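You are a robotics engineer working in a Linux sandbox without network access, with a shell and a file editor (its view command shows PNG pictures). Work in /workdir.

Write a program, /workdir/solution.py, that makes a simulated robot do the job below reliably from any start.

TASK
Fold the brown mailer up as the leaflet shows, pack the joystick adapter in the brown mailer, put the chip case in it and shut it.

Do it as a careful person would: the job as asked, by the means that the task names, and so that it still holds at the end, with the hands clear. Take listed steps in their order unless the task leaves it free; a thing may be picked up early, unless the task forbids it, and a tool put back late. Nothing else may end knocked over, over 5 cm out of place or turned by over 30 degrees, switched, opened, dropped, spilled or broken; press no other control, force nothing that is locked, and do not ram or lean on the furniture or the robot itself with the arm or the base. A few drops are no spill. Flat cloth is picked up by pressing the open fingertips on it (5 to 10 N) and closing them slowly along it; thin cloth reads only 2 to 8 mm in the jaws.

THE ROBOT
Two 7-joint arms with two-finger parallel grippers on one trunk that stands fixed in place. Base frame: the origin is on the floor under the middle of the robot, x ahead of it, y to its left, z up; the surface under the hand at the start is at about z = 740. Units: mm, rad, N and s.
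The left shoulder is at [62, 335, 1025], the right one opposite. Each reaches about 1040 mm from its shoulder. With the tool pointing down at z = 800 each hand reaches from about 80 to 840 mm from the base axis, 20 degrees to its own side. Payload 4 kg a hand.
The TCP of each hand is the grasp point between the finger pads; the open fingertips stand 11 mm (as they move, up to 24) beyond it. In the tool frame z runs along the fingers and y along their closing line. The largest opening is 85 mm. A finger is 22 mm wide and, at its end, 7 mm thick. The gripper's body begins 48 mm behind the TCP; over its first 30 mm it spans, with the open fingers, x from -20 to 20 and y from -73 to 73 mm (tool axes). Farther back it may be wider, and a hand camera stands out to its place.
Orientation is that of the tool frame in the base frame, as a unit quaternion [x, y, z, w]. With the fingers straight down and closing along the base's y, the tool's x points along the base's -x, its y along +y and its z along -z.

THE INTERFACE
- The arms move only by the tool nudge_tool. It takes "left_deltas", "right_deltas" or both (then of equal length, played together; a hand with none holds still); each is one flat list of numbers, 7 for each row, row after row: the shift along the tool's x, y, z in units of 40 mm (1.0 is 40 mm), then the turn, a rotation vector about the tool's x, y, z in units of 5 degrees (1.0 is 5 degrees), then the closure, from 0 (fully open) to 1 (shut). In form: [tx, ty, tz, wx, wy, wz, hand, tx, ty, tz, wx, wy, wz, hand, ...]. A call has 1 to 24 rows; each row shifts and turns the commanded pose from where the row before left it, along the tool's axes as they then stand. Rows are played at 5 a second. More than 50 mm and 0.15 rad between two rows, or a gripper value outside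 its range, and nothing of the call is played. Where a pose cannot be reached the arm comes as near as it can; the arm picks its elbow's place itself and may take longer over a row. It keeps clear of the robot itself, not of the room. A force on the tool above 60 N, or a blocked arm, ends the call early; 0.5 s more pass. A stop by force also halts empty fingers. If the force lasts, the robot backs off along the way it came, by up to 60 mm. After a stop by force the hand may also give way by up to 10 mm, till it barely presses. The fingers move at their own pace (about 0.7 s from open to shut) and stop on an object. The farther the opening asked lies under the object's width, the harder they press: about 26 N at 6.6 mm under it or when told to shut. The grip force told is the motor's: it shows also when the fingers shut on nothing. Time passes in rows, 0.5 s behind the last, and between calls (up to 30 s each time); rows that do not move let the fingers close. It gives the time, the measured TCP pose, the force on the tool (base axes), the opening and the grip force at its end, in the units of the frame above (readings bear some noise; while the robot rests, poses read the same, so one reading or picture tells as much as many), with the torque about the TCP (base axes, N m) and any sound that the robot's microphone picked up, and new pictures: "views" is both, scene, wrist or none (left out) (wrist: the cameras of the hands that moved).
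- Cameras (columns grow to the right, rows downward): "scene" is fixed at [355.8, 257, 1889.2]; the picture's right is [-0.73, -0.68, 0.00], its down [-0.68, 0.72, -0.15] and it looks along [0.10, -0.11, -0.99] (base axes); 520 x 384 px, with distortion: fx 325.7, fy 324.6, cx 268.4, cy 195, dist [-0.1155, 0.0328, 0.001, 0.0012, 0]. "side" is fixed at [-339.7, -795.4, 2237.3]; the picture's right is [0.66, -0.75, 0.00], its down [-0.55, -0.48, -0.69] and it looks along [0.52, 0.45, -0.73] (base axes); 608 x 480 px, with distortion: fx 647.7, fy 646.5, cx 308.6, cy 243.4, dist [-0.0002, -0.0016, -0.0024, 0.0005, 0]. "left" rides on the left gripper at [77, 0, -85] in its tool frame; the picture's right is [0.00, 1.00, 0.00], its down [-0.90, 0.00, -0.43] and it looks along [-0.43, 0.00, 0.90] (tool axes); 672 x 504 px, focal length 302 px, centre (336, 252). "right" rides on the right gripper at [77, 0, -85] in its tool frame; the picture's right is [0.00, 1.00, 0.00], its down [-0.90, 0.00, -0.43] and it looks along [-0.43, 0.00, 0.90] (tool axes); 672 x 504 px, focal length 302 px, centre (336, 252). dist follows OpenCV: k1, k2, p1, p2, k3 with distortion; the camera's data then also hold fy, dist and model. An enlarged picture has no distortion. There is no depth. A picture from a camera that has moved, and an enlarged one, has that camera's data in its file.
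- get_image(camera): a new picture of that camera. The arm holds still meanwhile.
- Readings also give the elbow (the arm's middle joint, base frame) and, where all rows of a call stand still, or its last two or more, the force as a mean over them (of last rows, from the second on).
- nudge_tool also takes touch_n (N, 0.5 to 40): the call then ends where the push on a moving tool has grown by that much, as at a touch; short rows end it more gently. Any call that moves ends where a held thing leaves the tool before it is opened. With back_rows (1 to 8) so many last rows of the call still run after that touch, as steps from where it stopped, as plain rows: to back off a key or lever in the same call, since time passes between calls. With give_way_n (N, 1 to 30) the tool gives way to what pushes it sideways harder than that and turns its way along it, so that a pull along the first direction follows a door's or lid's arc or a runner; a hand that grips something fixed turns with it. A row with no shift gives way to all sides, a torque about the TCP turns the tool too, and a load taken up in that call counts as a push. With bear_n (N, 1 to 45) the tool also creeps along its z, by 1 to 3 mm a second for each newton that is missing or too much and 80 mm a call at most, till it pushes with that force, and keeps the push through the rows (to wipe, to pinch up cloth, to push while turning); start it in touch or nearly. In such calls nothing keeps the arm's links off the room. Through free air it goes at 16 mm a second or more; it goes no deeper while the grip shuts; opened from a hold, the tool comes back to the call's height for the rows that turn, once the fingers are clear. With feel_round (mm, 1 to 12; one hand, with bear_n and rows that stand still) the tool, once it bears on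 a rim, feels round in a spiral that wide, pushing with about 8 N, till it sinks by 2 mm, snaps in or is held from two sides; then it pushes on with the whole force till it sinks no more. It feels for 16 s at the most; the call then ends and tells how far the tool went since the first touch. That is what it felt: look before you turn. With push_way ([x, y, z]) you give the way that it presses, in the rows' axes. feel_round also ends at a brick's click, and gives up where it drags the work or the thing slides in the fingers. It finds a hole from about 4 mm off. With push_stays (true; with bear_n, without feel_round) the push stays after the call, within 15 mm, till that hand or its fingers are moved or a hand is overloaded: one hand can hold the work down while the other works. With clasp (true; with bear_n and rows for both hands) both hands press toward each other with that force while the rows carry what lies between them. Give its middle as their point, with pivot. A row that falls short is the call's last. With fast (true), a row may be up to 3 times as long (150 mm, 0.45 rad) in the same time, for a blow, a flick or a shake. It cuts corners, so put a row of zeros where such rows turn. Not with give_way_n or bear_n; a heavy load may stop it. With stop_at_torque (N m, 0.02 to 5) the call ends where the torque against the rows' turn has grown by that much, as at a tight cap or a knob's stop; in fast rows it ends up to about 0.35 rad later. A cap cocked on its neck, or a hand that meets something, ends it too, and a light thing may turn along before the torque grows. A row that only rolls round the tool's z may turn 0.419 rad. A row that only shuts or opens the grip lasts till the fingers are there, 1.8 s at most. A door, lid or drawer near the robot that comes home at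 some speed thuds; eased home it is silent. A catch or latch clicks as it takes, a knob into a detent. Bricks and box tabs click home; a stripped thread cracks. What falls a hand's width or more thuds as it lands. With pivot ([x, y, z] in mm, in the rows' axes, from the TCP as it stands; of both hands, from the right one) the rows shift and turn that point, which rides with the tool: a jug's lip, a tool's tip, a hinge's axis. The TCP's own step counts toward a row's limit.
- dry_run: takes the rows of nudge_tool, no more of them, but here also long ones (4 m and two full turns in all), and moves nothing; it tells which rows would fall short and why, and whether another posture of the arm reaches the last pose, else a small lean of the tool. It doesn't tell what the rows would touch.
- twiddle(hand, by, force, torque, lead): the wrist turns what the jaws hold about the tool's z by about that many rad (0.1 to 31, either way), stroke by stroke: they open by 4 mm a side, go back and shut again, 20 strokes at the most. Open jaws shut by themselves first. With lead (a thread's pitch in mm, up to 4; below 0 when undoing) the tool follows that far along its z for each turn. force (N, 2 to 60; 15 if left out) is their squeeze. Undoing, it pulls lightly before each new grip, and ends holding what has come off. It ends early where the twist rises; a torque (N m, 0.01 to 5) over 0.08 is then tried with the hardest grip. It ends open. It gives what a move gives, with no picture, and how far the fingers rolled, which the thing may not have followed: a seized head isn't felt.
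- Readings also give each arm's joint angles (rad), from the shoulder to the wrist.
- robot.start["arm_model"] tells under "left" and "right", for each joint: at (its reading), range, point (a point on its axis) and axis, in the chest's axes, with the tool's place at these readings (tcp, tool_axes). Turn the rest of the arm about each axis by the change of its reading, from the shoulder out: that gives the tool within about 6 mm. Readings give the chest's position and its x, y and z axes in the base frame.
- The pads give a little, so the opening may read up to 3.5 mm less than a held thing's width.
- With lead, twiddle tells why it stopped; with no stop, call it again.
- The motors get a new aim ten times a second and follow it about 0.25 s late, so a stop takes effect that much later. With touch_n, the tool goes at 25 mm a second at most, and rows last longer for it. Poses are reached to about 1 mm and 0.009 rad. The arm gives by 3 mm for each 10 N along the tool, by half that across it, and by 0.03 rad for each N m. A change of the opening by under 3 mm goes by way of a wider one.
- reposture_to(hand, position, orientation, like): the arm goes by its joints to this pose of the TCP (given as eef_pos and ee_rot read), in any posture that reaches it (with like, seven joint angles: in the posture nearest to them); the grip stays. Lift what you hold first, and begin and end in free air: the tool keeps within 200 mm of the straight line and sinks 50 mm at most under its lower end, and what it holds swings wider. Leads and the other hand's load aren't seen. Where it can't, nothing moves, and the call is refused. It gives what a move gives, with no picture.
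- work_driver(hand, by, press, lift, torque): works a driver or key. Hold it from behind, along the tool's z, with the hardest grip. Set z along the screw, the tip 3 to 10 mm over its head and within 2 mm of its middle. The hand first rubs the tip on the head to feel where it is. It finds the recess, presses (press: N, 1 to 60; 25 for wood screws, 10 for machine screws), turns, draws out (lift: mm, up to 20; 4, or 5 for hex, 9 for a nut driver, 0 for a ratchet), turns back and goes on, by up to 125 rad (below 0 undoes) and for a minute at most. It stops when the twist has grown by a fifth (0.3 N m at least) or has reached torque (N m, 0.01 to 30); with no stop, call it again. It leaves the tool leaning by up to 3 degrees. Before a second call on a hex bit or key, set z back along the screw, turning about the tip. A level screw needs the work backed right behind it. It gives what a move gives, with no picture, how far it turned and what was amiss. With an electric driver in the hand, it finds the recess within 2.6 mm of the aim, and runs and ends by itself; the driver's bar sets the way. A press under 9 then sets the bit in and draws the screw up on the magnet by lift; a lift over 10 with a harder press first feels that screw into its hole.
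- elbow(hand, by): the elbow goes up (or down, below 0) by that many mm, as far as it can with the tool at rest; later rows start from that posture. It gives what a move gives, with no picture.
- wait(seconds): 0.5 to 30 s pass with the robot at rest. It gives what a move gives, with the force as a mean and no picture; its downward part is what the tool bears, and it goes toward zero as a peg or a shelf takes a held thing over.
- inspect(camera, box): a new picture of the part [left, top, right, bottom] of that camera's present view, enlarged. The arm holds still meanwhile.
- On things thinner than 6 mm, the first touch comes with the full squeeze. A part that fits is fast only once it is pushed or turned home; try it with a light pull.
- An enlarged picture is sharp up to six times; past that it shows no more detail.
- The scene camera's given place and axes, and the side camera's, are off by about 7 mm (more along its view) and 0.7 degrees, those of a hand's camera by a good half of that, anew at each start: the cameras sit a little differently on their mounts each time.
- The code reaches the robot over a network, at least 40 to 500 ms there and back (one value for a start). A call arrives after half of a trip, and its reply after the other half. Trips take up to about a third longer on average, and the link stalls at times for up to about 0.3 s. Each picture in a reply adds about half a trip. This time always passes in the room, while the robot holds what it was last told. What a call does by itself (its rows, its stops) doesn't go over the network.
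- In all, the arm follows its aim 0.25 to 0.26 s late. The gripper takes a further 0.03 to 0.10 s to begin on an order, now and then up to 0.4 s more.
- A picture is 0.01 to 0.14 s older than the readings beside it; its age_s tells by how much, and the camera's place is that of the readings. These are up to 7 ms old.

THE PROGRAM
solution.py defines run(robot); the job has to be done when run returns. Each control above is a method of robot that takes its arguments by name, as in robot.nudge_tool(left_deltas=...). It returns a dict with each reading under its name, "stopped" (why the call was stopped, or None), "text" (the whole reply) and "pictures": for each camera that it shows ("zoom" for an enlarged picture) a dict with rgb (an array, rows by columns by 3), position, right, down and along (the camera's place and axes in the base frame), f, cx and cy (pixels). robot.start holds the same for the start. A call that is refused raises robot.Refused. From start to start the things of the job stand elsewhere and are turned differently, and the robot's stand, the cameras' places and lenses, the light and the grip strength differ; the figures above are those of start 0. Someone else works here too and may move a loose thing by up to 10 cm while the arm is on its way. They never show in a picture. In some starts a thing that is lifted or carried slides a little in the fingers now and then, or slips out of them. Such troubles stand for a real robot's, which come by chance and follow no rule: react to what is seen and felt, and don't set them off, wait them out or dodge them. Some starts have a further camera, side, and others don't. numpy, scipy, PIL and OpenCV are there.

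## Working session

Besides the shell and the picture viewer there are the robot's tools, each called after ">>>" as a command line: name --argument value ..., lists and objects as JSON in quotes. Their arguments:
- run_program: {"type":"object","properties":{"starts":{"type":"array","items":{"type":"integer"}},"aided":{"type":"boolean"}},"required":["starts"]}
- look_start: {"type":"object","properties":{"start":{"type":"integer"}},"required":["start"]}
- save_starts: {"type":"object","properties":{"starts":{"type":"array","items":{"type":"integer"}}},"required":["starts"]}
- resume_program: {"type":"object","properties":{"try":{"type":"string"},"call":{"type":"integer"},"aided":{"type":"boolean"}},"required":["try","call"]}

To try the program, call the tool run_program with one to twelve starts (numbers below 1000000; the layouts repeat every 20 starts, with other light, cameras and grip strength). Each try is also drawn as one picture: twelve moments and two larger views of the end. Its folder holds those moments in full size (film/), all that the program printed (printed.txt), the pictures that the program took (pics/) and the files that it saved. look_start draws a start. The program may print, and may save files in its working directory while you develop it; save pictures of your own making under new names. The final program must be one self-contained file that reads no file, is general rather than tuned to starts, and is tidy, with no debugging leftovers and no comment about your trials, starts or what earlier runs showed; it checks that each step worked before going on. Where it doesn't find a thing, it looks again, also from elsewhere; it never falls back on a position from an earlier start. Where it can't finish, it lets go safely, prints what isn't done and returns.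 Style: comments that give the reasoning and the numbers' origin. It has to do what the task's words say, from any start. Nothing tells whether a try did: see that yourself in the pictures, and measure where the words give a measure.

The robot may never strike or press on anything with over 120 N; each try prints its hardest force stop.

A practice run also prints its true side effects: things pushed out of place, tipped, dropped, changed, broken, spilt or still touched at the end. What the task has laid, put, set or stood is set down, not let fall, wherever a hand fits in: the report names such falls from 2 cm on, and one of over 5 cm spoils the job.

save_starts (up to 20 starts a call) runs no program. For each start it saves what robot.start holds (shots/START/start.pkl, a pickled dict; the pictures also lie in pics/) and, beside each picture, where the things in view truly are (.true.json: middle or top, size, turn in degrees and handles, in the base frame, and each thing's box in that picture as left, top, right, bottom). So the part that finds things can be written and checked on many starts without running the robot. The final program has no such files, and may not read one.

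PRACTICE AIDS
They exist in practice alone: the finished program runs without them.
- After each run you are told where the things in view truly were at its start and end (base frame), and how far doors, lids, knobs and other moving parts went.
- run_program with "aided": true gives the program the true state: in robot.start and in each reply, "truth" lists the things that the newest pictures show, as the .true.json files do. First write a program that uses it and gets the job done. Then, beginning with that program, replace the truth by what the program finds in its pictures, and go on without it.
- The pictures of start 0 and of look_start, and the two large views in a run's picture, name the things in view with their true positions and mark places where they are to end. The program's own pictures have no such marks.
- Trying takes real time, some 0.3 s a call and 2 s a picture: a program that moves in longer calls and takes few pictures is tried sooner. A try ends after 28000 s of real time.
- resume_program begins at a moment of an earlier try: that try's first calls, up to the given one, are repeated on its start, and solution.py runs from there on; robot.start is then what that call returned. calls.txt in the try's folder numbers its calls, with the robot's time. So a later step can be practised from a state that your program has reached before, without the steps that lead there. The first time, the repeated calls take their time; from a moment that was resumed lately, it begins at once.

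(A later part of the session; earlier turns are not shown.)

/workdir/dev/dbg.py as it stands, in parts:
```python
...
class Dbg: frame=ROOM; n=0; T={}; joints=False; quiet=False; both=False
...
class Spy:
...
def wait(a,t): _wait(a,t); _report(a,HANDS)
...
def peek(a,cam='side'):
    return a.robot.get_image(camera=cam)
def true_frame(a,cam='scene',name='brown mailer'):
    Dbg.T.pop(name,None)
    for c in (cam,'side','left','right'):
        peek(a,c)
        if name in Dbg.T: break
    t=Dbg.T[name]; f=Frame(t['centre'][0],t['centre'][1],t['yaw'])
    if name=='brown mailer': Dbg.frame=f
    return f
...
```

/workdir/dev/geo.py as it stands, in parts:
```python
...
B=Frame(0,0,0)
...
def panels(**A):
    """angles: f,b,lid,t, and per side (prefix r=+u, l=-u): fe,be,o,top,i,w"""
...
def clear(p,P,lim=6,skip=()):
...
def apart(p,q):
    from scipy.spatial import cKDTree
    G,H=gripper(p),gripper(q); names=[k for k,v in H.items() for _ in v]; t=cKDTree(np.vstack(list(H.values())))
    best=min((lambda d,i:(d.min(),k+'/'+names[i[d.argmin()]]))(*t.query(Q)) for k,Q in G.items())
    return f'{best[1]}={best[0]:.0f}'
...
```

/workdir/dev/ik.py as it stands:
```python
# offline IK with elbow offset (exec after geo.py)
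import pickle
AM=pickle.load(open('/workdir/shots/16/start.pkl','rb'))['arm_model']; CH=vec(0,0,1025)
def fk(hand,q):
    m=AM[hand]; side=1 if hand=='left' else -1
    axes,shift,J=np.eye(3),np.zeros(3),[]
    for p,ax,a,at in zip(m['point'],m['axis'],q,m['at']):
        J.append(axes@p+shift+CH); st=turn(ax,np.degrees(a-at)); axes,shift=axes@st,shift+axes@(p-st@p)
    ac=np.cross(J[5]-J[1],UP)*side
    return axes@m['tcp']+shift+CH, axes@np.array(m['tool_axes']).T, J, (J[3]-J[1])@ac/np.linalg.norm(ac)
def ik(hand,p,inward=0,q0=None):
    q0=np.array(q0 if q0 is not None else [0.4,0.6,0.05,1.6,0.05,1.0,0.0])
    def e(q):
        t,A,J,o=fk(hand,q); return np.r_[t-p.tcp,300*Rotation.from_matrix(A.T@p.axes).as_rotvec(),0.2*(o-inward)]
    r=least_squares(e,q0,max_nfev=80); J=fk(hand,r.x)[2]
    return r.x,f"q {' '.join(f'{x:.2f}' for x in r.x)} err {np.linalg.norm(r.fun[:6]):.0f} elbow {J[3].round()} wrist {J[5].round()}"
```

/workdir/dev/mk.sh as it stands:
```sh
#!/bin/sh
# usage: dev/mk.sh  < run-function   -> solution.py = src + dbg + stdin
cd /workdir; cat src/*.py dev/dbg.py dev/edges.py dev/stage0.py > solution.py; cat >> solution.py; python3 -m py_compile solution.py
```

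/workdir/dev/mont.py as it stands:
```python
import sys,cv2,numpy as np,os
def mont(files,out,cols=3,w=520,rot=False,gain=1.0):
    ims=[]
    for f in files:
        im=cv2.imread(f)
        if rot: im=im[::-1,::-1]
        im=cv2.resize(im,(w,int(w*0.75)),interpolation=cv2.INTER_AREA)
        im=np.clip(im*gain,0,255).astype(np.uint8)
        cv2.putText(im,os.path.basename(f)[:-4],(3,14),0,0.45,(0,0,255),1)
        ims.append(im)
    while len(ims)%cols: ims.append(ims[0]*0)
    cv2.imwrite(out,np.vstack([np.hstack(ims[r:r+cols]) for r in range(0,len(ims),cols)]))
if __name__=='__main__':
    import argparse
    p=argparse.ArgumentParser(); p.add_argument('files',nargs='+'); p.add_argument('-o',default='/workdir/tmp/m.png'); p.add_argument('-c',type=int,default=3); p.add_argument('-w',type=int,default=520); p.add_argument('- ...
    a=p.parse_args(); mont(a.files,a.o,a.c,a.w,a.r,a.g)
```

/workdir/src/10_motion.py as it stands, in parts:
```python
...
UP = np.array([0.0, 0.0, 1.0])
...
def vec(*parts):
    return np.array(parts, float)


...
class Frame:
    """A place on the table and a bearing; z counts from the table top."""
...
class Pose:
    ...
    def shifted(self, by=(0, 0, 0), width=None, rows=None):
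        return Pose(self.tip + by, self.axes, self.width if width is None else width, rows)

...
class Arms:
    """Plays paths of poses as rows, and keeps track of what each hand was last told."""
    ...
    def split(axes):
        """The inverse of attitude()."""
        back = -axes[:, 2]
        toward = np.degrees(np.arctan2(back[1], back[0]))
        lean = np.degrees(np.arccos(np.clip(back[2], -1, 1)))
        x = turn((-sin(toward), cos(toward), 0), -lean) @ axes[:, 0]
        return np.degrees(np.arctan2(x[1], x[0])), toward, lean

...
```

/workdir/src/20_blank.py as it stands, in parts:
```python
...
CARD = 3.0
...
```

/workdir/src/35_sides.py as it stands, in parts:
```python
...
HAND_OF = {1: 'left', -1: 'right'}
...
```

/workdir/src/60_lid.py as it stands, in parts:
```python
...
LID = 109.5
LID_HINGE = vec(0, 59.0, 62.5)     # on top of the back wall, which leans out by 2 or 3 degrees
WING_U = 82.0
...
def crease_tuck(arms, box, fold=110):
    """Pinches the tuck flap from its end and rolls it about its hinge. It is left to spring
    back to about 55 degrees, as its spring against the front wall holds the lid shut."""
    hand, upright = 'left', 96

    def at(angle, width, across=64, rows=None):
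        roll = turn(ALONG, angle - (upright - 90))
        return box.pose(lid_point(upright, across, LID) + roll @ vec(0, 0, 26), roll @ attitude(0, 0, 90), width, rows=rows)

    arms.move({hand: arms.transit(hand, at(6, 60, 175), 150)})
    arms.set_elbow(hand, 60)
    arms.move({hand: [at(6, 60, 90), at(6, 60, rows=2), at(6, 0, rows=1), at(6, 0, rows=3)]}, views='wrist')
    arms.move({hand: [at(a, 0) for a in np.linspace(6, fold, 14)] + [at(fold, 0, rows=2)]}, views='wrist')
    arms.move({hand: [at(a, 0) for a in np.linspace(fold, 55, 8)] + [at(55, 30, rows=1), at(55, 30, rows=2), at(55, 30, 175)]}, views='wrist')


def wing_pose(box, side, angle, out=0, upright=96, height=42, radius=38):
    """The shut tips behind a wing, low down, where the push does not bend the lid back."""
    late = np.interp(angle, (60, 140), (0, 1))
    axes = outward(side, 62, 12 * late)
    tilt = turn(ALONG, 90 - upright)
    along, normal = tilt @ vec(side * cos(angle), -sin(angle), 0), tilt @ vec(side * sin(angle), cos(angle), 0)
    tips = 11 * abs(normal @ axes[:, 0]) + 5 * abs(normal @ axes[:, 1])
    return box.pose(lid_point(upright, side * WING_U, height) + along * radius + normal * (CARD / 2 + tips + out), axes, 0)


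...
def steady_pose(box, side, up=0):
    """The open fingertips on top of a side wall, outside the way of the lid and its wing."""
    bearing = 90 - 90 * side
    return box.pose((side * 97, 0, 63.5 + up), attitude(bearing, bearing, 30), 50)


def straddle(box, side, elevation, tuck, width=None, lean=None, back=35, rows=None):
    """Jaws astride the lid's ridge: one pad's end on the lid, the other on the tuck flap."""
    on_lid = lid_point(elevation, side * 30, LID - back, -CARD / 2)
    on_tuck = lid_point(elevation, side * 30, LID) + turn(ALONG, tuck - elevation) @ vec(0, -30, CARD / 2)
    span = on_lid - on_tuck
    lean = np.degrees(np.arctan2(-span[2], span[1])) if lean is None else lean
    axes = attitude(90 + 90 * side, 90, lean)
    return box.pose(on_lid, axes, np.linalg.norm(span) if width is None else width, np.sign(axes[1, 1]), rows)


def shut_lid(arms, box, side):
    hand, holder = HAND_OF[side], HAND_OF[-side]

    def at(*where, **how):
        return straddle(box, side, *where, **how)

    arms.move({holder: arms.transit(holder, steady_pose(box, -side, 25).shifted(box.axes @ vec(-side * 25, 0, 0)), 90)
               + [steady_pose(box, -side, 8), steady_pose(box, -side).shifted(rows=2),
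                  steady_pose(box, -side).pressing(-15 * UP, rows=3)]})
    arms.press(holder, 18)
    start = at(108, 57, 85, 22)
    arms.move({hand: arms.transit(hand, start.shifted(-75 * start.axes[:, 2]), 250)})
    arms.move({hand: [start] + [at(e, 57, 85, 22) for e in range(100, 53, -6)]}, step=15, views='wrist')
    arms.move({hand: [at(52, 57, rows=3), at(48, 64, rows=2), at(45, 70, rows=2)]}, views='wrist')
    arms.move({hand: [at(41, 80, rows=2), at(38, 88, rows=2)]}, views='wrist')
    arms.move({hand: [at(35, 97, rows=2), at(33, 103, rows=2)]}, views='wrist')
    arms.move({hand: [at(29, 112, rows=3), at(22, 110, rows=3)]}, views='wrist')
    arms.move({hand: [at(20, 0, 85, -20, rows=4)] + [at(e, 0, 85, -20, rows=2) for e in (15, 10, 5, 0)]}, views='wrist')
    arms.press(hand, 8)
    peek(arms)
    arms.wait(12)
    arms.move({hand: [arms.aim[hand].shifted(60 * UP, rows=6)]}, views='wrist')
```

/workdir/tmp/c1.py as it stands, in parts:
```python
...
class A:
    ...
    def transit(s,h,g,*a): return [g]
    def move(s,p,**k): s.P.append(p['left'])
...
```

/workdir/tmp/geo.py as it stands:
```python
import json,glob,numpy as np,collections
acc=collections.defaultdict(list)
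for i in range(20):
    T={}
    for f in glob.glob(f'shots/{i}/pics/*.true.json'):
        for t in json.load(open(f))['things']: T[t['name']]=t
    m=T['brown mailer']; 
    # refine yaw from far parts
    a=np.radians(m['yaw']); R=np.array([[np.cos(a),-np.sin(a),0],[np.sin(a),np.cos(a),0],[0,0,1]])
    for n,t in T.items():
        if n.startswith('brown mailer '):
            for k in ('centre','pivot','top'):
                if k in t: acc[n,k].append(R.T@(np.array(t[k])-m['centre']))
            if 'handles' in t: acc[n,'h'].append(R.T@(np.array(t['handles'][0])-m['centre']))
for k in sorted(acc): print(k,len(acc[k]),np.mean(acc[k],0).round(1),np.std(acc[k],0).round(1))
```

>>> resume_program --try "042_start16" --call 141 --aided true

```text
start 16: the program ran to its end; ended at 475 s after 30 calls; force stops 0; side effects: none; picture: runs/043_start16/film.png
truly, at the start (base frame, mm): brown mailer middle [478.0, 65.0, 741.0], turned -79.0 degrees; joystick adapter middle [417.0, 369.0, 748.0], turned 88.0 degrees; brown mailer inside top [482.0, 66.0, 743.0], turned -79.0 degrees; chip case middle [435.0, -211.0, 748.0], turned 39.0 degrees; brown mailer right wall top middle [508.0, -90.0, 741.0], turned to 0.0 degrees (shut 90.0, open 0.0); brown mailer right inner wall middle [514.0, -123.0, 741.0], turned to 0.0 degrees (shut 90.0, open 0.0); brown mailer right outer wall middle [501.0, -57.0, 741.0], turned to -0.0 degrees (shut 90.0, open 0.0); brown mailer right back ear middle [584.0, -32.0, 741.0], turned to 0.0 degrees (shut 90.0, open 0.0); brown mailer left inner wall middle [442.0, 253.0, 741.0], turned to 0.0 degrees (shut 90.0, open 0.0); brown mailer right front ear middle [415.0, -64.0, 741.0], turned to -0.0 degrees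 (shut 90.0, open 0.0); brown mailer left back ear middle [540.0, 194.0, 741.0], turned to 0.0 degrees (shut 90.0, open 0.0); brown mailer left wall top middle [448.0, 220.0, 741.0], turned to 0.0 degrees (shut 90.0, open 0.0); brown mailer left lid wing middle [628.0, 200.0, 741.0], turned to 0.0 degrees (shut 90.0, open 0.0); brown mailer left outer wall middle [455.0, 187.0, 741.0], turned to -0.0 degrees (shut 90.0, open 0.0); brown mailer right lid wing middle [668.0, -5.0, 741.0], turned to 0.0 degrees (shut 90.0, open 0.0); brown mailer back wall middle [564.0, 81.0, 741.0], turned to -0.0 degrees (shut 90.0, open 0.0)
truly, at the end (base frame, mm): brown mailer middle [485.0, -10.0, 741.0], turned 90.0 degrees; joystick adapter middle [483.0, 20.0, 751.0], turned 90.0 degrees; brown mailer inside top [481.0, -10.0, 743.0], turned 90.0 degrees; chip case middle [484.0, -39.0, 751.0], turned 91.0 degrees; brown mailer tuck flap middle [544.0, -9.0, 856.0], turned to 59.4 degrees (shut 90.0, open 0.0); brown mailer right wall top middle [485.0, 81.0, 803.0], turned to 81.7 degrees (shut 90.0, open 0.0); brown mailer right outer wall middle [485.0, 84.0, 772.0], turned to 89.6 degrees (shut 90.0, open 0.0); brown mailer right inner wall middle [485.0, 77.0, 773.0], turned to 97.6 degrees (shut 90.0, open 0.0); brown mailer lid middle [475.0, -10.0, 835.0], turned to 52.8 degrees (shut 90.0, open 0.0); brown mailer right front ear middle [517.0, 81.0, 771.0], turned to 89.5 degrees (shut 90.0, open 0.0); brown mailer left lid wing middle [489.0, -90.0, 817.0], turned to 93.3 degrees (shut 90.0, open 0.0); brown mailer front wall middle [543.0, -9.0, 772.0], turned to 88.8 degrees (shut 90.0, open 0.0); brown mailer left wall top middle [486.0, -100.0, 803.0], turned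 to 83.0 degrees (shut 90.0, open 0.0); brown mailer left front ear middle [518.0, -100.0, 771.0], turned to 89.5 degrees (shut 90.0, open 0.0); brown mailer left inner wall middle [486.0, -96.0, 773.0], turned to 96.3 degrees (shut 90.0, open 0.0); brown mailer left outer wall middle [486.0, -103.0, 772.0], turned to 89.6 degrees (shut 90.0, open 0.0)
truly, parts that move: brown mailer right wall top turns from 90 (shut) to 0 (open) degrees: 0 at the start, 0 to 81.7 on the way, 81.7 at the end; brown mailer right inner wall turns from 90 (shut) to 0 (open) degrees: 0 at the start, 0 to 97.7 on the way, 97.6 at the end; brown mailer right outer wall turns from 90 (shut) to 0 (open) degrees: -0 at the start, -0 to 90.4 on the way, 89.6 at the end; brown mailer right back ear turns from 90 (shut) to 0 (open) degrees: 0 at the start, 0 to 90 on the way, 90 at the end; brown mailer left inner wall turns from 90 (shut) to 0 (open) degrees: 0 at the start, 0 to 96.4 on the way, 96.3 at the end; brown mailer right front ear turns from 90 (shut) to 0 (open) degrees: -0 at the start, -0 to 90 on the way, 89.5 at the end; brown mailer left back ear turns from 90 (shut) to 0 (open) degrees: 0 at the start, 0 to 89.5 on the way, 89.5 at the end; brown mailer left wall top turns from 90 (shut) to 0 (open) degrees: 0 at the start, 0 to 83 on the way, 83 at the end
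=96 low=90 lwt=83 rW=86 rbe=90 rfe=90 riw=98 row=90 rwt=82
#13 423s l [96.7 -0.3 61.6] d[-0.3 -0.3  4.1] e1 F[1.  0.7 7. ] w50.6 ey189   
#14 424s l [96.2 -0.5 61.5] d[-0.8 -0.5  8.4] e1 F[ 1.   2.6 14.7] w51.3 ey189   
#15 425s l [96.6 -0.8 60.8] d[-0.4 -0.8  9.1] e1 F[ 2.9  2.6 18.2] w50.2 ey189   
#17 433s r [-28.5  73.1 218.4] d[1.5 1.  0.1] e0 F[-0.4 -0.3 -0.9] w85.0 ey-259   
#18 437s r [-31.  -18.8 142.6] d[-1.  -0.2  0.2] e0 F[0.1 1.  2.3] w85.0 ey-209   
    T  M[ 0. -1.  1.] y0.0 t0 bw=91 fw=89 l=27 lfe=90 liw=96 low=90 rW=86 rfe=90 riw=98 row=90 rwt=82 tf=56
#19 439s r [-30.1 -11.8 134.7] d[-0.1  7.6 12.3] e4 F[-5. 11. 21.] w69.2 ey-234   
    T  M[ 1. -6.  1.] y1.0 t0 bw=91 fw=89 l=21 lfe=90 liw=96 low=90 rW=87 rfe=90 riw=98 row=90 rwt=82 tf=87
#20 440s r [-29.9 -17.5 122.1] d[ 0.1  5.7 13.4] e4 F[-3.4  8.3 21.9] w63.5 ey-239   
    T  M[ 1. -6.  1.] y1.0 t0 bw=91 fw=89 l=28 lfe=90 liw=96 low=90 rW=87 rfe=90 riw=98 row=90 rwt=82 tf=97
#21 442s r [-29.6 -19.  113.7] d[ 0.4  4.6 14.3] e4 F[-3.1  7.8 22.8] w58.6 ey-235   
    T  M[ 1. -6.  1.] y1.0 t0 bw=91 fw=89 l=33 lfe=90 liw=96 low=90 rW=88 rfe=90 riw=98 row=90 rwt=82 tf=106
#22 444s r [-29.7 -25.5 100. ] d[ 0.3  1.8 17.3] e3 F[-0.   1.5 24.4] w56.8 ey-217   
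    T  M[ 1. -6.  1.] y1.0 t0 fw=89 l=43 lfe=90 liw=96 low=90 lwt=83 rW=89 rfe=90 riw=98 row=90 rwt=82 tf=110
#23 448s r [-30.7 -56.5  52.6] d[-0.7 -1.1  3.1] e0 F[-0.4 -0.4  7.9] w85.0 ey-221   
    T  M[ 1. -5.  1.] y0.0 t0 fw=89 l=85 lfe=90 liw=96 low=90 lwt=83 rW=89 rfe=90 riw=98 row=90 rwt=82 tf=52
#24 pic    T  M[ 1. -5.  1.] y0.0 t0 fw=89 l=85 lW=93 lfe=90 liw=96 lwt=83 rW=89 rfe=90 riw=98 row=90 rwt=82 tf=52
#25 460s l [97.5 -3.3 60.2]  F[ 2.9 -1.1 14.6] w49.9 ey189   
#25 460s r [-30.8 -56.4  52.3]  F[-0.7 -0.5  6.3] w85.0 ey-221   
#26 462s r [-30.7 -56.3 108.8] d[-0.7 -0.8 -0.7] e0 F[ 0.1 -0.8 -0.2] w85.0 ey-221   
    T  M[ 0. -5.  1.] y0.0 t0 fw=89 l=53 lW=93 lfe=90 liw=96 lwt=83 rW=89 rfe=90 riw=98 row=90 rwt=82 tf=59
#27 463s l [113.3  -2.   75.5] d[-23.7  -2.  -36.3] e1 F[ 1.2 -1.9  1.7] w51.4 ey202  stopped in row 2 (left hand): the held thing left the tool; the comman 
#28 pic    T  M[ 0. -5.  1.] y0.0 t0 fw=89 l=53 lW=93 lfe=90 liw=96 lwt=83 rW=88 rfe=90 riw=98 row=90 rwt=82 tf=59
#29 474s l [111.6   0.6  74. ]  F[-0. -0. -0.] w50.5 ey202   
#29 474s r [-30.9 -56.2 108.7]  F[ 0.1 -0.   0.1] w85.0 ey-222   
#30 pic    T  M[ 0. -5.  1.] y0.0 t0 fw=89 l=53 lW=93 lfe=90 liw=96 lwt=83 rW=88 rfe=90 riw=98 row=90 rwt=82 tf=59
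```

```bash
cd /workdir && head -24 runs/043_start16/printed.txt; ls runs/043_start16/pics/*.png | xargs -n1 basename | tr '\n' ' '; cat runs/043_start16/calls.txt | tail -32; cd runs/043_start16/pics; python3 /workdir/dev/mont.py $(ls *_right.png | tail -7) $(ls *_side.png | tail -3) -c 4 -w 480
```

```text
#1 pic    T  M[ 482. -133.    2.] y90.0 t0 bw=91 fw=90 l=-10 lbe=90 lfe=90 liw=96 low=90 lwt=83 rW=87 rfe=90 row=90 rwt=82
#6 402s r [-168.4  101.6  120.3] d[ 0.4 -0.   0.1] e0 F[ 0.1 -0.2 -0.2] w0.1 ey-442   
#7 405s r [-90.5  26.9 107.1] d[-0.5  0.9 -1.1] e0 F[-2.3  1.  -1.3] w0.1 ey-394   
    T  M[ 1. -1.  5.] y0.0 t1 fw=91 lW=78 lfe=90 liw=96 low=90 lwt=83 rW=87 rbe=90 rfe=90 riw=98 row=90 rwt=82
#9 412s r [-46.3  46.2 106.2] d[-0.2 -0.   0.1] e0 F[-0.6 -1.2  0.1] w0.1 ey-361   
    T  M[1. 0. 3.] y-1.0 t1 fw=89 l=-16 lW=161 liw=96 low=90 lwt=83 rbe=90 rfe=90 riw=98 row=90 rwt=82 tf=56
#10 414s r [-166.6   32.8  127.8] d[-1.   0.1  0.3] e0 F[ 1.  -0.3 -0.6] w0.1 ey-431   
    T  M[ 0. -1.  3.] y0.0 t1 bw=91 fw=89 lW=93 lfe=90 liw=96 lwt=83 rW=86 rbe=90 rfe=90 riw=98 row=90 rwt=82
#11 418s l [190.3 -69.4 109.5] d[ 0.3  0.6 -0.5] e0 F[ 0.1 -0.8  0.4] w0.3 ey267   
#12 pic    T  M[0. 0. 1.] y0.0 t0 l=-9 lW=93 lfe=90 liw=96 low=90 lwt=83 rW=86 rbe=90 rfe=90 riw=98 row=90 rwt=82
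#13 423s l [96.7 -0.3 61.6] d[-0.3 -0.3  4.1] e1 F[1.  0.7 7. ] w50.6 ey189   
#14 424s l [96.2 -0.5 61.5] d[-0.8 -0.5  8.4] e1 F[ 1.   2.6 14.7] w51.3 ey189   
#15 425s l [96.6 -0.8 60.8] d[-0.4 -0.8  9.1] e1 F[ 2.9  2.6 18.2] w50.2 ey189   
#17 433s r [-28.5  73.1 218.4] d[1.5 1.  0.1] e0 F[-0.4 -0.3 -0.9] w85.0 ey-259   
#18 437s r [-31.  -18.8 142.6] d[-1.  -0.2  0.2] e0 F[0.1 1.  2.3] w85.0 ey-209   
    T  M[ 0. -1.  1.] y0.0 t0 bw=91 fw=89 l=27 lfe=90 liw=96 low=90 rW=86 rfe=90 riw=98 row=90 rwt=82 tf=56
#19 439s r [-30.1 -11.8 134.7] d[-0.1  7.6 12.3] e4 F[-5. 11. 21.] w69.2 ey-234   
    T  M[ 1. -6.  1.] y1.0 t0 bw=91 fw=89 l=21 lfe=90 liw=96 low=90 rW=87 rfe=90 riw=98 row=90 rwt=82 tf=87
#20 440s r [-29.9 -17.5 122.1] d[ 0.1  5.7 13.4] e4 F[-3.4  8.3 21.9] w63.5 ey-239   
    T  M[ 1. -6.  1.] y1.0 t0 bw=91 fw=89 l=28 lfe=90 liw=96 low=90 rW=87 rfe=90 riw=98 row=90 rwt=82 tf=97
#21 442s r [-29.6 -19.  113.7] d[ 0.4  4.6 14.3] e4 F[-3.1  7.8 22.8] w58.6 ey-235   
    T  M[ 1. -6.  1.] y1.0 t0 bw=91 fw=89 l=33 lfe=90 liw=96 low=90 rW=88 rfe=90 riw=98 row=90 rwt=82 tf=106
#22 444s r [-29.7 -25.5 100. ] d[ 0.3  1.8 17.3] e3 F[-0.   1.5 24.4] w56.8 ey-217   
    T  M[ 1. -6.  1.] y1.0 t0 fw=89 l=43 lfe=90 liw=96 low=90 lwt=83 rW=89 rfe=90 riw=98 row=90 rwt=82 tf=110
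185_left.png 186_side.png 190_left.png 191_left.png 193_right.png 195_right.png 196_right.png 199_side.png 205_right.png 206_right.png 207_right.png 209_right.png 210_right.png 211_right.png 212_side.png 214_right.png 216_side.png 219_side.png 140 383.2 s nudge_tool
141 385.3 s nudge_tool
142 385.5 s get_image
143 390.4 s nudge_tool
144 394.5 s nudge_tool
145 397.5 s nudge_tool
146 400.1 s nudge_tool
147 402.4 s nudge_tool
148 405.3 s nudge_tool
149 410.8 s nudge_tool
150 411.9 s nudge_tool
151 413.9 s nudge_tool
152 418.0 s nudge_tool
153 418.2 s get_image
154 422.7 s nudge_tool
155 423.8 s nudge_tool
156 425.3 s nudge_tool
157 430.8 s nudge_tool
158 433.3 s nudge_tool
159 436.7 s nudge_tool
160 438.9 s nudge_tool
161 440.4 s nudge_tool
162 442.4 s nudge_tool
163 444.4 s nudge_tool
164 447.5 s nudge_tool
165 447.7 s get_image
166 460.4 s wait
167 462.3 s nudge_tool
168 463.4 s nudge_tool
169 463.6 s get_image
170 474.3 s wait
171 474.4 s get_image
```

View /workdir/tmp/m.png

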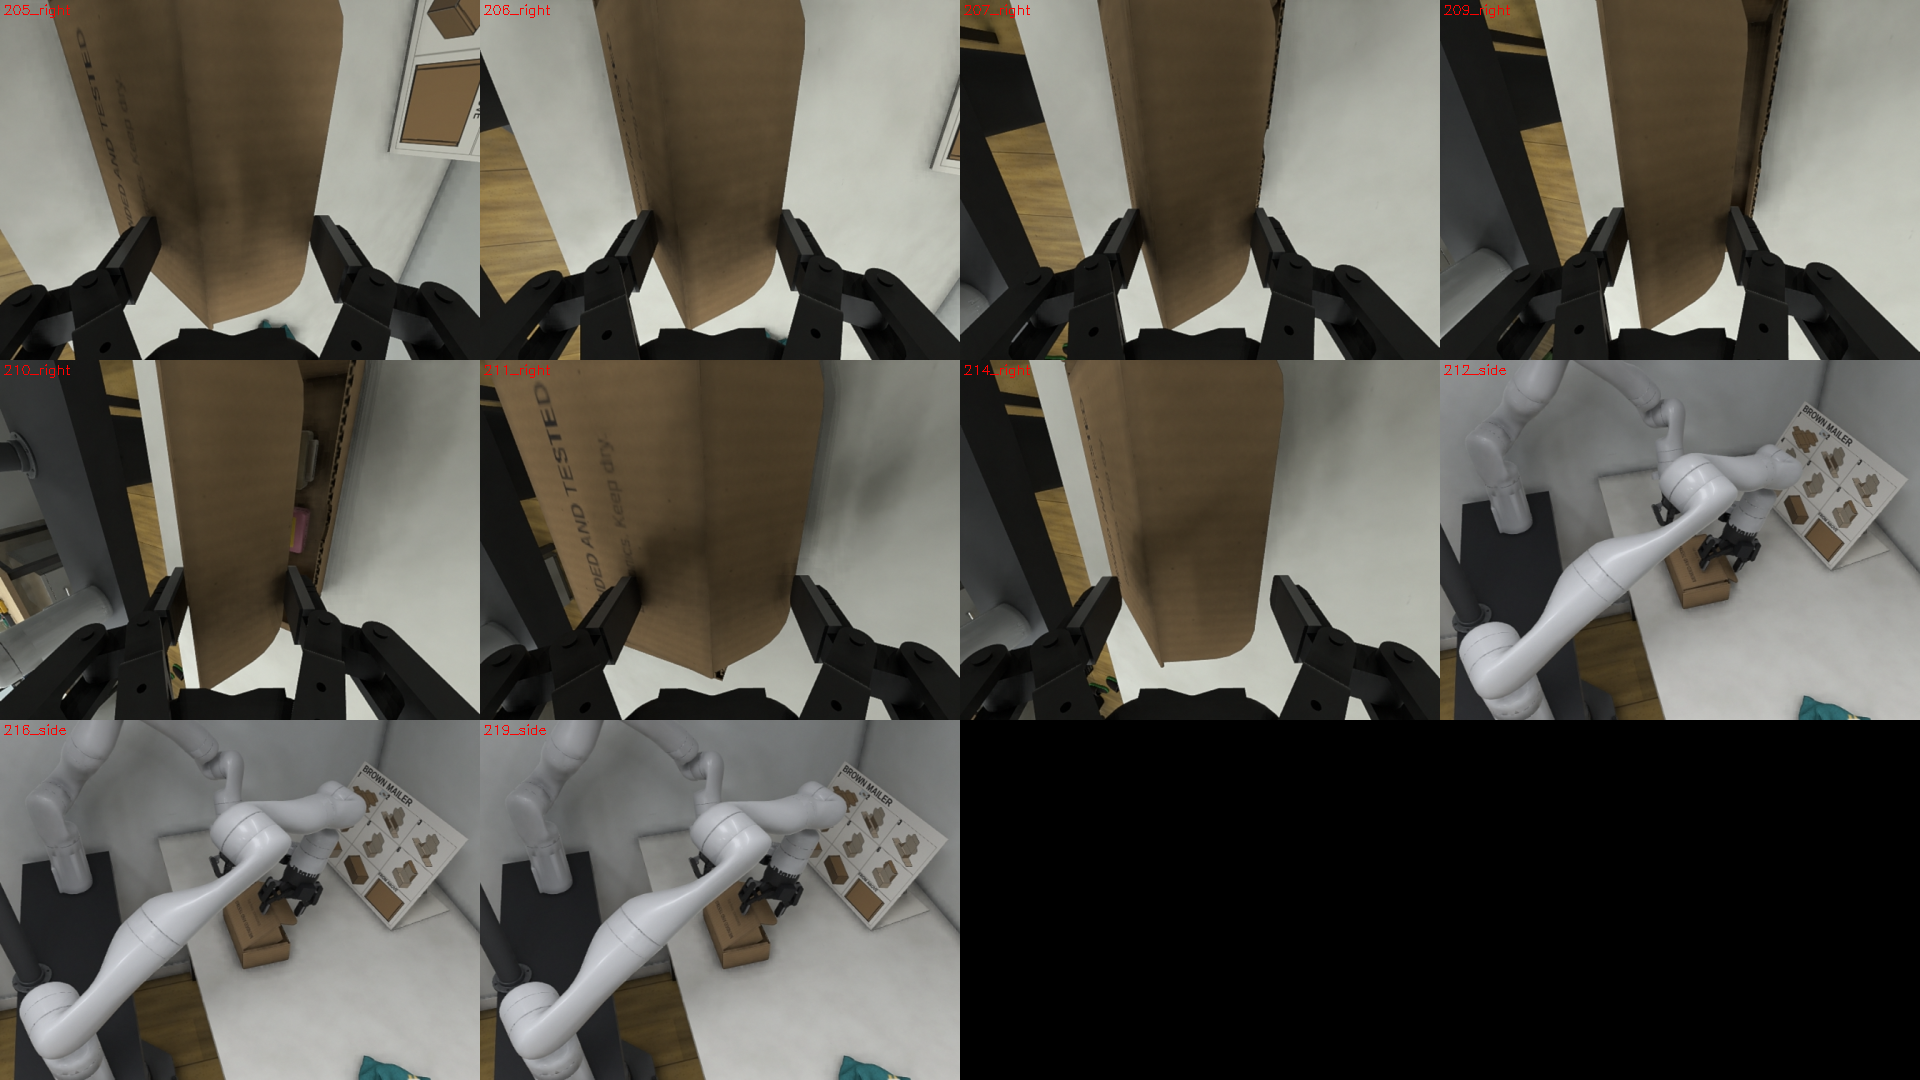

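```bash
cd /workdir && python3 - <<'E'
p='/workdir/src/60_lid.py'; s=open(p).read()
s=s.replace("LID_HINGE = vec(0, 59.0, 62.5)     # on top of the back wall, which leans out by 2 or 3 degrees","LID_HINGE = vec(0, 56.5, 62.5)")
s=s.replace("back=35","back=28").replace("vec(0, -30, CARD / 2)","vec(0, -32, CARD / 2)")
s=s.replace("hand, upright = 'left', 96","hand, upright = 'left', 97").replace("upright=96","upright=97.5")
i=s.index("    arms.move({hand: [start] + [at(e, 57, 85, 22)"); j=s.index("    arms.move({hand: [at(20, 0, 85, -20")
s=s[:i]+'''    arms.move({hand: [start] + [at(e, 57, 85, np.interp(e, (55, 80), (40, 22))) for e in range(100, 49, -5)]}, step=15, views='wrist')
    arms.move({hand: [at(50, 57, 55.5, 40, rows=3), at(50, 57, rows=3)]}, views='wrist')
    arms.move({hand: [at(46, 75, rows=2), at(42, 90, rows=2)]}, views='wrist')
    arms.move({hand: [at(38, 103, rows=2), at(35, 114, rows=2)]}, views='wrist')
    arms.move({hand: [at(28, 114, rows=2), at(21, 114, rows=2)]}, views='wrist')
'''+s[j:]
s=s.replace("    arms.move({hand: [at(20, 0, 85, -20, rows=4)] + [at(e, 0, 85, -20, rows=2) for e in (15, 10, 5, 0)]}, views='wrist')",
"    arms.move({hand: [at(21, 0, 70, -15, rows=4)]}, views='wrist')\n    arms.move({hand: [at(e, 0, 70, -15, rows=2) for e in (15, 10, 5, 0)]}, views='wrist')")
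s=s.replace("    start = at(108, 57, 85, 22)\n    arms.move({hand: arms.transit(hand, start.shifted(-75 * start.axes[:, 2]), 250)})\n",
"    start = at(108, 57, 85, 22)\n    arms.move({hand: arms.transit(hand, start.shifted(-75 * start.axes[:, 2]), 250)})\n    close(arms, box, side)\n\n\ndef close(arms, box, side):\n    hand, holder = HAND_OF[side], HAND_OF[-side]\n\n    def at(*where, **how):\n        return straddle(box, side, *where, **how)\n    start = at(108, 57, 85, 22)\n")
open(p,'w').write(s)
E
cat > tmp/t1.py <<'E'
exec(open('dev/geo.py').read()); exec(open('dev/ik.py').read())
base=dict(f=90,b=90,fe=90,be=90,o=90,top=82,i=98,w=90)
side=-1
hold=steady_pose(B,-side)
box=Frame(480,-10,90); q=None
for e,t,w,l in [(e,57,85,np.interp(e,(55,80),(40,22))) for e in range(100,49,-10)]+[(50,57,70,40),(50,57,55.5,40),(50,57,None,None),(46,75,None,None),(42,90,None,None),(38,103,None,None),(35,114,None,None),(28,114,None,None),(21,114,None,None),(21,99,70,-15),(10,93,70,-15),(0,90,70,-15)]:
    p=straddle(B,side,e,t,w,l); P=panels(t=t,lid=90-e,**base)
    q,s=ik('right',straddle(box,side,e,t,w,l),60,q)
    print(e,t,p.tip-B.origin,round(p.width,1),np.round(Arms.split(p.axes))[1:],clear(p,P,15),'|',apart(p,hold),s[:46])
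E
python3 tmp/t1.py
sh dev/mk.sh <<'E'
def run(robot):
    a=Arms(Spy(robot)); a.aim['left'].width=50; Dbg.both=True
    box=true_frame(a,'side')
    close(a,box,-1)
    a.move({'left':[a.aim['left'].shifted(60*UP+vec(0,40,0))]})
    peek(a); a.wait(10); peek(a)
E
```

```text
100 57 [-30.   32.7 158.4] 85.0 [90. 22.] pad-:lid=-0 pad-:t=7 back-:lid=8 palm:t=11 back-:t=14 knuck-:t=14 knuck-:lid=15 ilink-:t=15 | cam/bbox=72 q 1.19 0.43 0.49 1.94 0.12 0.54 0.71 err 0 elb
90 57 [-30.   18.6 159.9] 85.0 [90. 22.] pad-:lid=-0 back-:lid=9 pad-:t=12 | cam/bbox=69 q 1.15 0.44 0.48 1.90 0.10 0.55 0.76 err 0 elb
80 57 [-30.    4.4 158.9] 85.0 [90. 22.] pad-:lid=-0 back-:lid=9 pad+:t=14 | cam/bbox=65 q 1.11 0.46 0.47 1.87 0.08 0.56 0.79 err 0 elb
70 57 [-30.   -7.1 160.3] 85.0 [90. 29.] pad-:lid=-0 back-:lid=9 pad+:t=10 | cam/bbox=64 q 1.16 0.46 0.47 1.95 0.36 0.43 0.50 err 0 elb
60 57 [-30.  -17.2 159.1] 85.0 [90. 36.] pad-:lid=0 back-:lid=8 | cam/bbox=60 q 1.19 0.48 0.45 2.03 0.84 0.34 -0.02 err 0 el
50 57 [-30.  -27.3 153.2] 85.0 [90. 40.] pad-:lid=-0 back-:lid=6 | cam/bbox=53 q 1.19 0.51 0.43 2.05 1.17 0.33 -0.36 err 0 el
50 57 [-30.  -21.5 148.4] 70.0 [90. 40.] pad-:lid=-0 back-:lid=6 | cam/bbox=56 q 1.21 0.50 0.43 2.07 1.19 0.34 -0.40 err 0 el
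50 57 [-30.  -16.  143.7] 55.5 [90. 40.] pad-:lid=-0 back-:lid=6 | cam/bbox=58 q 1.23 0.50 0.43 2.09 1.22 0.35 -0.44 err 0 el
50 57 [-30.  -20.3 134.9] 54.2 [90. 19.] pad-:lid=-0 pad+:t=-0 back+:t=8 back-:lid=8 | cam/bbox=54 q 1.02 0.52 0.44 1.80 -0.01 0.59 0.92 err 0 el
46 75 [-30.  -23.7 124.6] 49.5 [90.  6.] pad-:lid=-0 pad+:t=-0 back+:t=8 back-:lid=9 | cam/bbox=53 q 0.87 0.63 0.41 1.56 -0.24 0.92 1.17 err 0 el
42 90 [-30.  -25.2 115.6] 44.6 [-90.   7.] pad+:t=0 pad-:lid=0 back+:t=9 back-:lid=9 | cam/bbox=51 q 0.76 0.77 0.41 1.32 -0.35 1.22 1.27 err 0 el
38 103 [-30.  -25.7 107.7] 39.8 [-90.  18.] pad-:lid=0 pad+:t=0 back+:t=9 back-:lid=9 | cam/bbox=51 q 0.68 0.92 0.43 1.08 -0.45 1.51 1.32 err 0 el
35 114 [-30.  -25.1 102.3] 35.4 [-90.  27.] pad-:lid=-0 pad+:t=-0 back-:lid=9 back+:t=9 pad-:t=13 | cam/bbox=55 q 0.62 1.08 0.50 0.84 -0.57 1.77 1.33 err 0 el
28 114 [-30.  -29.3  92.1] 35.4 [-90.  34.] pad-:lid=-0 pad+:t=0 back-:lid=9 back+:t=9 pad-:t=13 | cam/bbox=63 q 0.59 1.24 0.68 0.60 -0.78 2.01 1.33 err 0 el
21 114 [-30.  -32.3  81.4] 35.4 [-90.  41.] pad-:lid=-0 pad+:t=0 back+:f=3 pad+:f=5 back-:lid=9 back+:t=9 pad-:t=13 | cam/knuck+=71 q 0.54 1.49 1.61 0.27 -1.84 2.34 1.19 err 3 el
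21 99 [-30.  -52.9  84. ] 70.0 [-90.  15.] pad-:lid=-0 back-:lid=8 | cam/bbox=53 q 0.67 1.81 2.80 1.06 -2.79 2.58 1.23 err 0 el
10 93 [-30.  -57.3  69.1] 70.0 [-90.  15.] pad-:lid=-0 back-:lid=8 | cam/bbox=57 q 0.66 1.83 2.79 1.05 -2.80 2.55 1.23 err 0 el
0 90 [-30.  -58.8  54.9] 70.0 [-90.  15.] pad-:lid=-0 back-:lid=7 | cam/knuck+=58 q 0.66 1.85 2.79 1.06 -2.80 2.53 1.23 err 0 el
```

>>> resume_program --try "043_start16" --call 158 --aided true

```text
start 16: the program ran to its end; ended at 479 s after 18 calls; force stops 0; side effects: none; picture: runs/044_start16/film.png
truly, at the start (base frame, mm): brown mailer middle [478.0, 65.0, 741.0], turned -79.0 degrees; joystick adapter middle [417.0, 369.0, 748.0], turned 88.0 degrees; brown mailer inside top [482.0, 66.0, 743.0], turned -79.0 degrees; chip case middle [435.0, -211.0, 748.0], turned 39.0 degrees; brown mailer right wall top middle [508.0, -90.0, 741.0], turned to 0.0 degrees (shut 90.0, open 0.0); brown mailer right inner wall middle [514.0, -123.0, 741.0], turned to 0.0 degrees (shut 90.0, open 0.0); brown mailer right outer wall middle [501.0, -57.0, 741.0], turned to -0.0 degrees (shut 90.0, open 0.0); brown mailer right back ear middle [584.0, -32.0, 741.0], turned to 0.0 degrees (shut 90.0, open 0.0); brown mailer left inner wall middle [442.0, 253.0, 741.0], turned to 0.0 degrees (shut 90.0, open 0.0); brown mailer right front ear middle [415.0, -64.0, 741.0], turned to -0.0 degrees (shut 90.0, open 0.0); brown mailer left back ear middle [540.0, 194.0, 741.0], turned to 0.0 degrees (shut 90.0, open 0.0); brown mailer left wall top middle [448.0, 220.0, 741.0], turned to 0.0 degrees (shut 90.0, open 0.0); brown mailer left lid wing middle [628.0, 200.0, 741.0], turned to 0.0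 degrees (shut 90.0, open 0.0); brown mailer left outer wall middle [455.0, 187.0, 741.0], turned to -0.0 degrees (shut 90.0, open 0.0); brown mailer right lid wing middle [668.0, -5.0, 741.0], turned to 0.0 degrees (shut 90.0, open 0.0); brown mailer back wall middle [564.0, 81.0, 741.0], turned to -0.0 degrees (shut 90.0, open 0.0)
truly, at the end (base frame, mm): brown mailer middle [480.0, -12.0, 741.0], turned 89.0 degrees; joystick adapter middle [479.0, 18.0, 751.0], turned 89.0 degrees; chip case middle [478.0, -41.0, 751.0], turned 89.0 degrees; brown mailer right wall top middle [482.0, 78.0, 803.0], turned to 81.7 degrees (shut 90.0, open 0.0); brown mailer lid middle [480.0, -12.0, 800.0], turned to 91.2 degrees (shut 90.0, open 0.0); brown mailer front wall middle [537.0, -13.0, 772.0], turned to 88.8 degrees (shut 90.0, open 0.0); brown mailer tuck flap middle [534.0, -13.0, 771.0], turned to 88.4 degrees (shut 90.0, open 0.0); brown mailer left wall top middle [478.0, -102.0, 803.0], turned to 83.0 degrees (shut 90.0, open 0.0); brown mailer right outer wall middle [482.0, 82.0, 772.0], turned to 89.6 degrees (shut 90.0, open 0.0); brown mailer right lid wing middle [481.0, 70.0, 778.0], turned to 89.0 degrees (shut 90.0, open 0.0); brown mailer right inner wall middle [481.0, 74.0, 773.0], turned to 97.5 degrees (shut 90.0, open 0.0); brown mailer left front ear middle [510.0, -103.0, 771.0], turned to 89.5 degrees (shut 90.0, open 0.0); brown mailer left lid wing middle [478.0, -93.0, 778.0], turned to 93.7 degrees (shut 90.0, open 0.0); brown mailer right front ear middle [514.0, 78.0, 771.0], turned to 89.5 degrees (shut 90.0, open 0.0); brown mailer left inner wall middle [478.0, -98.0, 773.0], turned to 96.3 degrees (shut 90.0, open 0.0); brown mailer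 left outer wall middle [478.0, -105.0, 772.0], turned to 89.6 degrees (shut 90.0, open 0.0)
truly, parts that move: brown mailer right wall top turns from 90 (shut) to 0 (open) degrees: 0 at the start, 0 to 81.7 on the way, 81.7 at the end; brown mailer right inner wall turns from 90 (shut) to 0 (open) degrees: 0 at the start, 0 to 97.6 on the way, 97.5 at the end; brown mailer right outer wall turns from 90 (shut) to 0 (open) degrees: -0 at the start, -0 to 90.4 on the way, 89.6 at the end; brown mailer right back ear turns from 90 (shut) to 0 (open) degrees: 0 at the start, 0 to 0 on the way, 0 at the end; brown mailer left inner wall turns from 90 (shut) to 0 (open) degrees: 0 at the start, 0 to 96.3 on the way, 96.3 at the end; brown mailer right front ear turns from 90 (shut) to 0 (open) degrees: -0 at the start, -0 to 90 on the way, 89.5 at the end; brown mailer left back ear turns from 90 (shut) to 0 (open) degrees: 0 at the start, 0 to 89.5 on the way, 89.5 at the end; brown mailer left wall top turns from 90 (shut) to 0 (open) degrees: 0 at the start, 0 to 83 on the way, 83 at the end
 1.] y0.0 t0 fw=89 l=48 lW=94 lfe=90 liw=96 low=90 lwt=83 rW=89 rfe=90 riw=98 row=90 rwt=82 tf=83
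#5 443s r [-30.  -27.8 104.4] d[ 0.  -2.7  2.1] e1 F[-0.8 -3.5  3.2] w35.7 ey-229   
      holder [96.7 -0.6 60.2] [ 2.3  1.6 14.6]
    T  M[-1. -1.  1.] y0.0 t0 fw=89 l=55 lW=94 lfe=90 liw=96 low=90 lwt=83 rW=89 rfe=90 riw=98 row=90 rwt=82 tf=109
#6 445s r [-31.1 -33.   87.2] d[-1.1 -0.7  5.7] e3 F[-1.2 -3.5  2.2] w35.7 J6=2.05 ey-189   
      holder [96.3 -0.2 59.9] [ 2.1  1.8 14.4]
    T  M[-2.  1.  1.] y-1.0 t0 fw=89 l=65 lW=94 lfe=90 liw=96 low=90 lwt=83 rW=89 rfe=90 riw=98 row=90 rwt=82 tf=108
#7 446s r [-30.4 -51.9  90.2] d[-0.4  1.   6.2] e3 F[-1.2 -0.3  0.4] w70.1 ey-219   
      holder [96.3 -0.3 59.8] [ 1.6  1.2 14.5]
    T  M[-2.  1.  1.] y-1.0 t0 fw=89 l=65 lW=94 lfe=90 liw=96 low=90 lwt=83 rW=89 rfe=90 riw=98 row=90 rwt=82 tf=104
#8 449s r [-29.7 -58.7  55.5] d[0.3 0.1 0.6] e0 F[ 0.  -0.7  2.2] w70.2 ey-214   
      holder [96.3 -0.3 59.8] [ 1.6  2.3 14.9]
    T  M[-2.  1.  1.] y-1.0 t0 fw=89 l=88 lW=94 lfe=90 liw=96 low=90 lwt=83 rW=89 rfe=90 riw=98 row=90 rwt=82 tf=92
#9 450s r [-29.9 -58.5  52.2] d[-0.3  0.1 -1. ] e0 F[ 0.6 -1.3  1.9] w70.2 ey-217   
      holder [96.3 -0.3 59.8] [ 0.8  1.2 14.3]
#10 451s r [-29.9 -58.8  51. ] d[ 0.1 -0.2  1.4] e0 F[-0.3 -1.   1.9] w70.2 ey-217   
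      holder [96.3 -0.3 59.8] [ 1.5  1.7 14.7]
#11 452s r [-29.7 -58.6  50.3] d[0.2 0.1 1.7] e0 F[ 0.1 -0.5  5.3] w70.2 ey-217   
      holder [96.3 -0.3 59.8] [ 1.3  1.9 14.7]
#12 pic    T  M[-2.  1.  1.] y-1.0 t0 fw=89 l=91 lW=94 lfe=90 liw=96 low=90 lwt=83 rW=89 rfe=90 riw=98 row=90 rwt=82 tf=88
#13 465s l [96.2 -0.4 59.8]  F[ 1.8  1.5 14.5] w50.8 ey194   
#13 465s r [-29.8 -58.8  50.4]  F[-0.3 -0.6  5.3] w71.0 ey-214   
#14 467s r [-29.4 -58.3 107.9] d[ 0.5  0.4 -0.6] e0 F[ 1.  -0.1  0.3] w70.1 ey-222   
      holder [96.2 -0.4 59.7] [ 2.1  1.3 13.9]
    T  M[-2.  1.  1.] y-1.0 t0 bw=91 fw=89 l=91 lW=94 lfe=90 liw=96 lwt=83 rW=89 rfe=90 riw=98 row=90 rwt=82 tf=88
#15 468s l [136.3   1.2 112.7] d[ 0.6  2.6 -1.9] e1 F[ 0.1  0.6 -0.2] w50.1 ey217   
      holder [-29.8 -58.3 107.3] [ 0.1 -0.2  0.3]
#16 pic    T  M[-2.  1.  1.] y-1.0 t0 fw=89 l=91 lW=94 lfe=90 liw=96 low=90 lwt=83 rW=89 rfe=90 riw=98 row=90 rwt=82 tf=88
#17 479s l [136.6   0.8 112.8]  F[-0.1 -0.1  0. ] w50.1 ey219   
#17 479s r [-29.7 -58.3 107.4]  F[-0. -0.  0.] w70.1 ey-219   
#18 pic    T  M[-2.  1.  1.] y-1.0 t0 fw=89 l=91 lW=94 lfe=90 liw=96 low=90 lwt=83 rW=89 rfe=90 riw=98 row=90 rwt=82 tf=88
```

```bash
cd /workdir && head -12 runs/044_start16/printed.txt; cd runs/044_start16/pics; python3 /workdir/dev/mont.py $(ls *_right.png | tail -7) $(ls *_side.png | tail -1) -c 4 -w 480
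```

```text
#1 pic    T  M[481. -10.   1.] y90.0 t0 bw=91 fw=89 l=-9 lW=94 lfe=90 liw=96 lwt=83 rW=86 rfe=90 riw=98 row=90 rwt=82 tf=56
#2 438s r [-29.8 -27.2 154.4] d[0.2 0.1 1.2] e0 F[0.1 1.8 2.8] w85.0 ey-141   
      holder [96.6 -0.1 60.5] [ 0.3  1.  15.7]
    T  M[-1. -0.  1.] y0.0 t0 bw=91 fw=89 l=37 lW=94 lfe=90 liw=96 lwt=83 rW=88 rfe=90 riw=98 row=90 rwt=82 tf=56
#3 440s r [-30.4 -20.5 136.4] d[-0.4 -0.2  1.5] e1 F[0.1 1.1 2.3] w55.0 ey-227   
      holder [96.7 -0.4 60.3] [ 0.7  1.4 14.3]
    T  M[-1. -1.  1.] y0.0 t0 bw=91 fw=89 l=36 lW=94 liw=96 low=90 lwt=83 rW=88 rfe=90 riw=98 row=90 rwt=82 tf=60
#4 442s r [-29.7 -26.8 118.3] d[ 0.3 -1.6  2.7] e1 F[-0.9 -1.5  2.7] w45.2 ey-248   
      holder [96.7 -0.6 60.2] [ 3.1  1.5 15.7]
    T  M[-1. -1.  1.] y0.0 t0 fw=89 l=48 lW=94 lfe=90 liw=96 low=90 lwt=83 rW=89 rfe=90 riw=98 row=90 rwt=82 tf=83
#5 443s r [-30.  -27.8 104.4] d[ 0.  -2.7  2.1] e1 F[-0.8 -3.5  3.2] w35.7 ey-229   
      holder [96.7 -0.6 60.2] [ 2.3  1.6 14.6]
```

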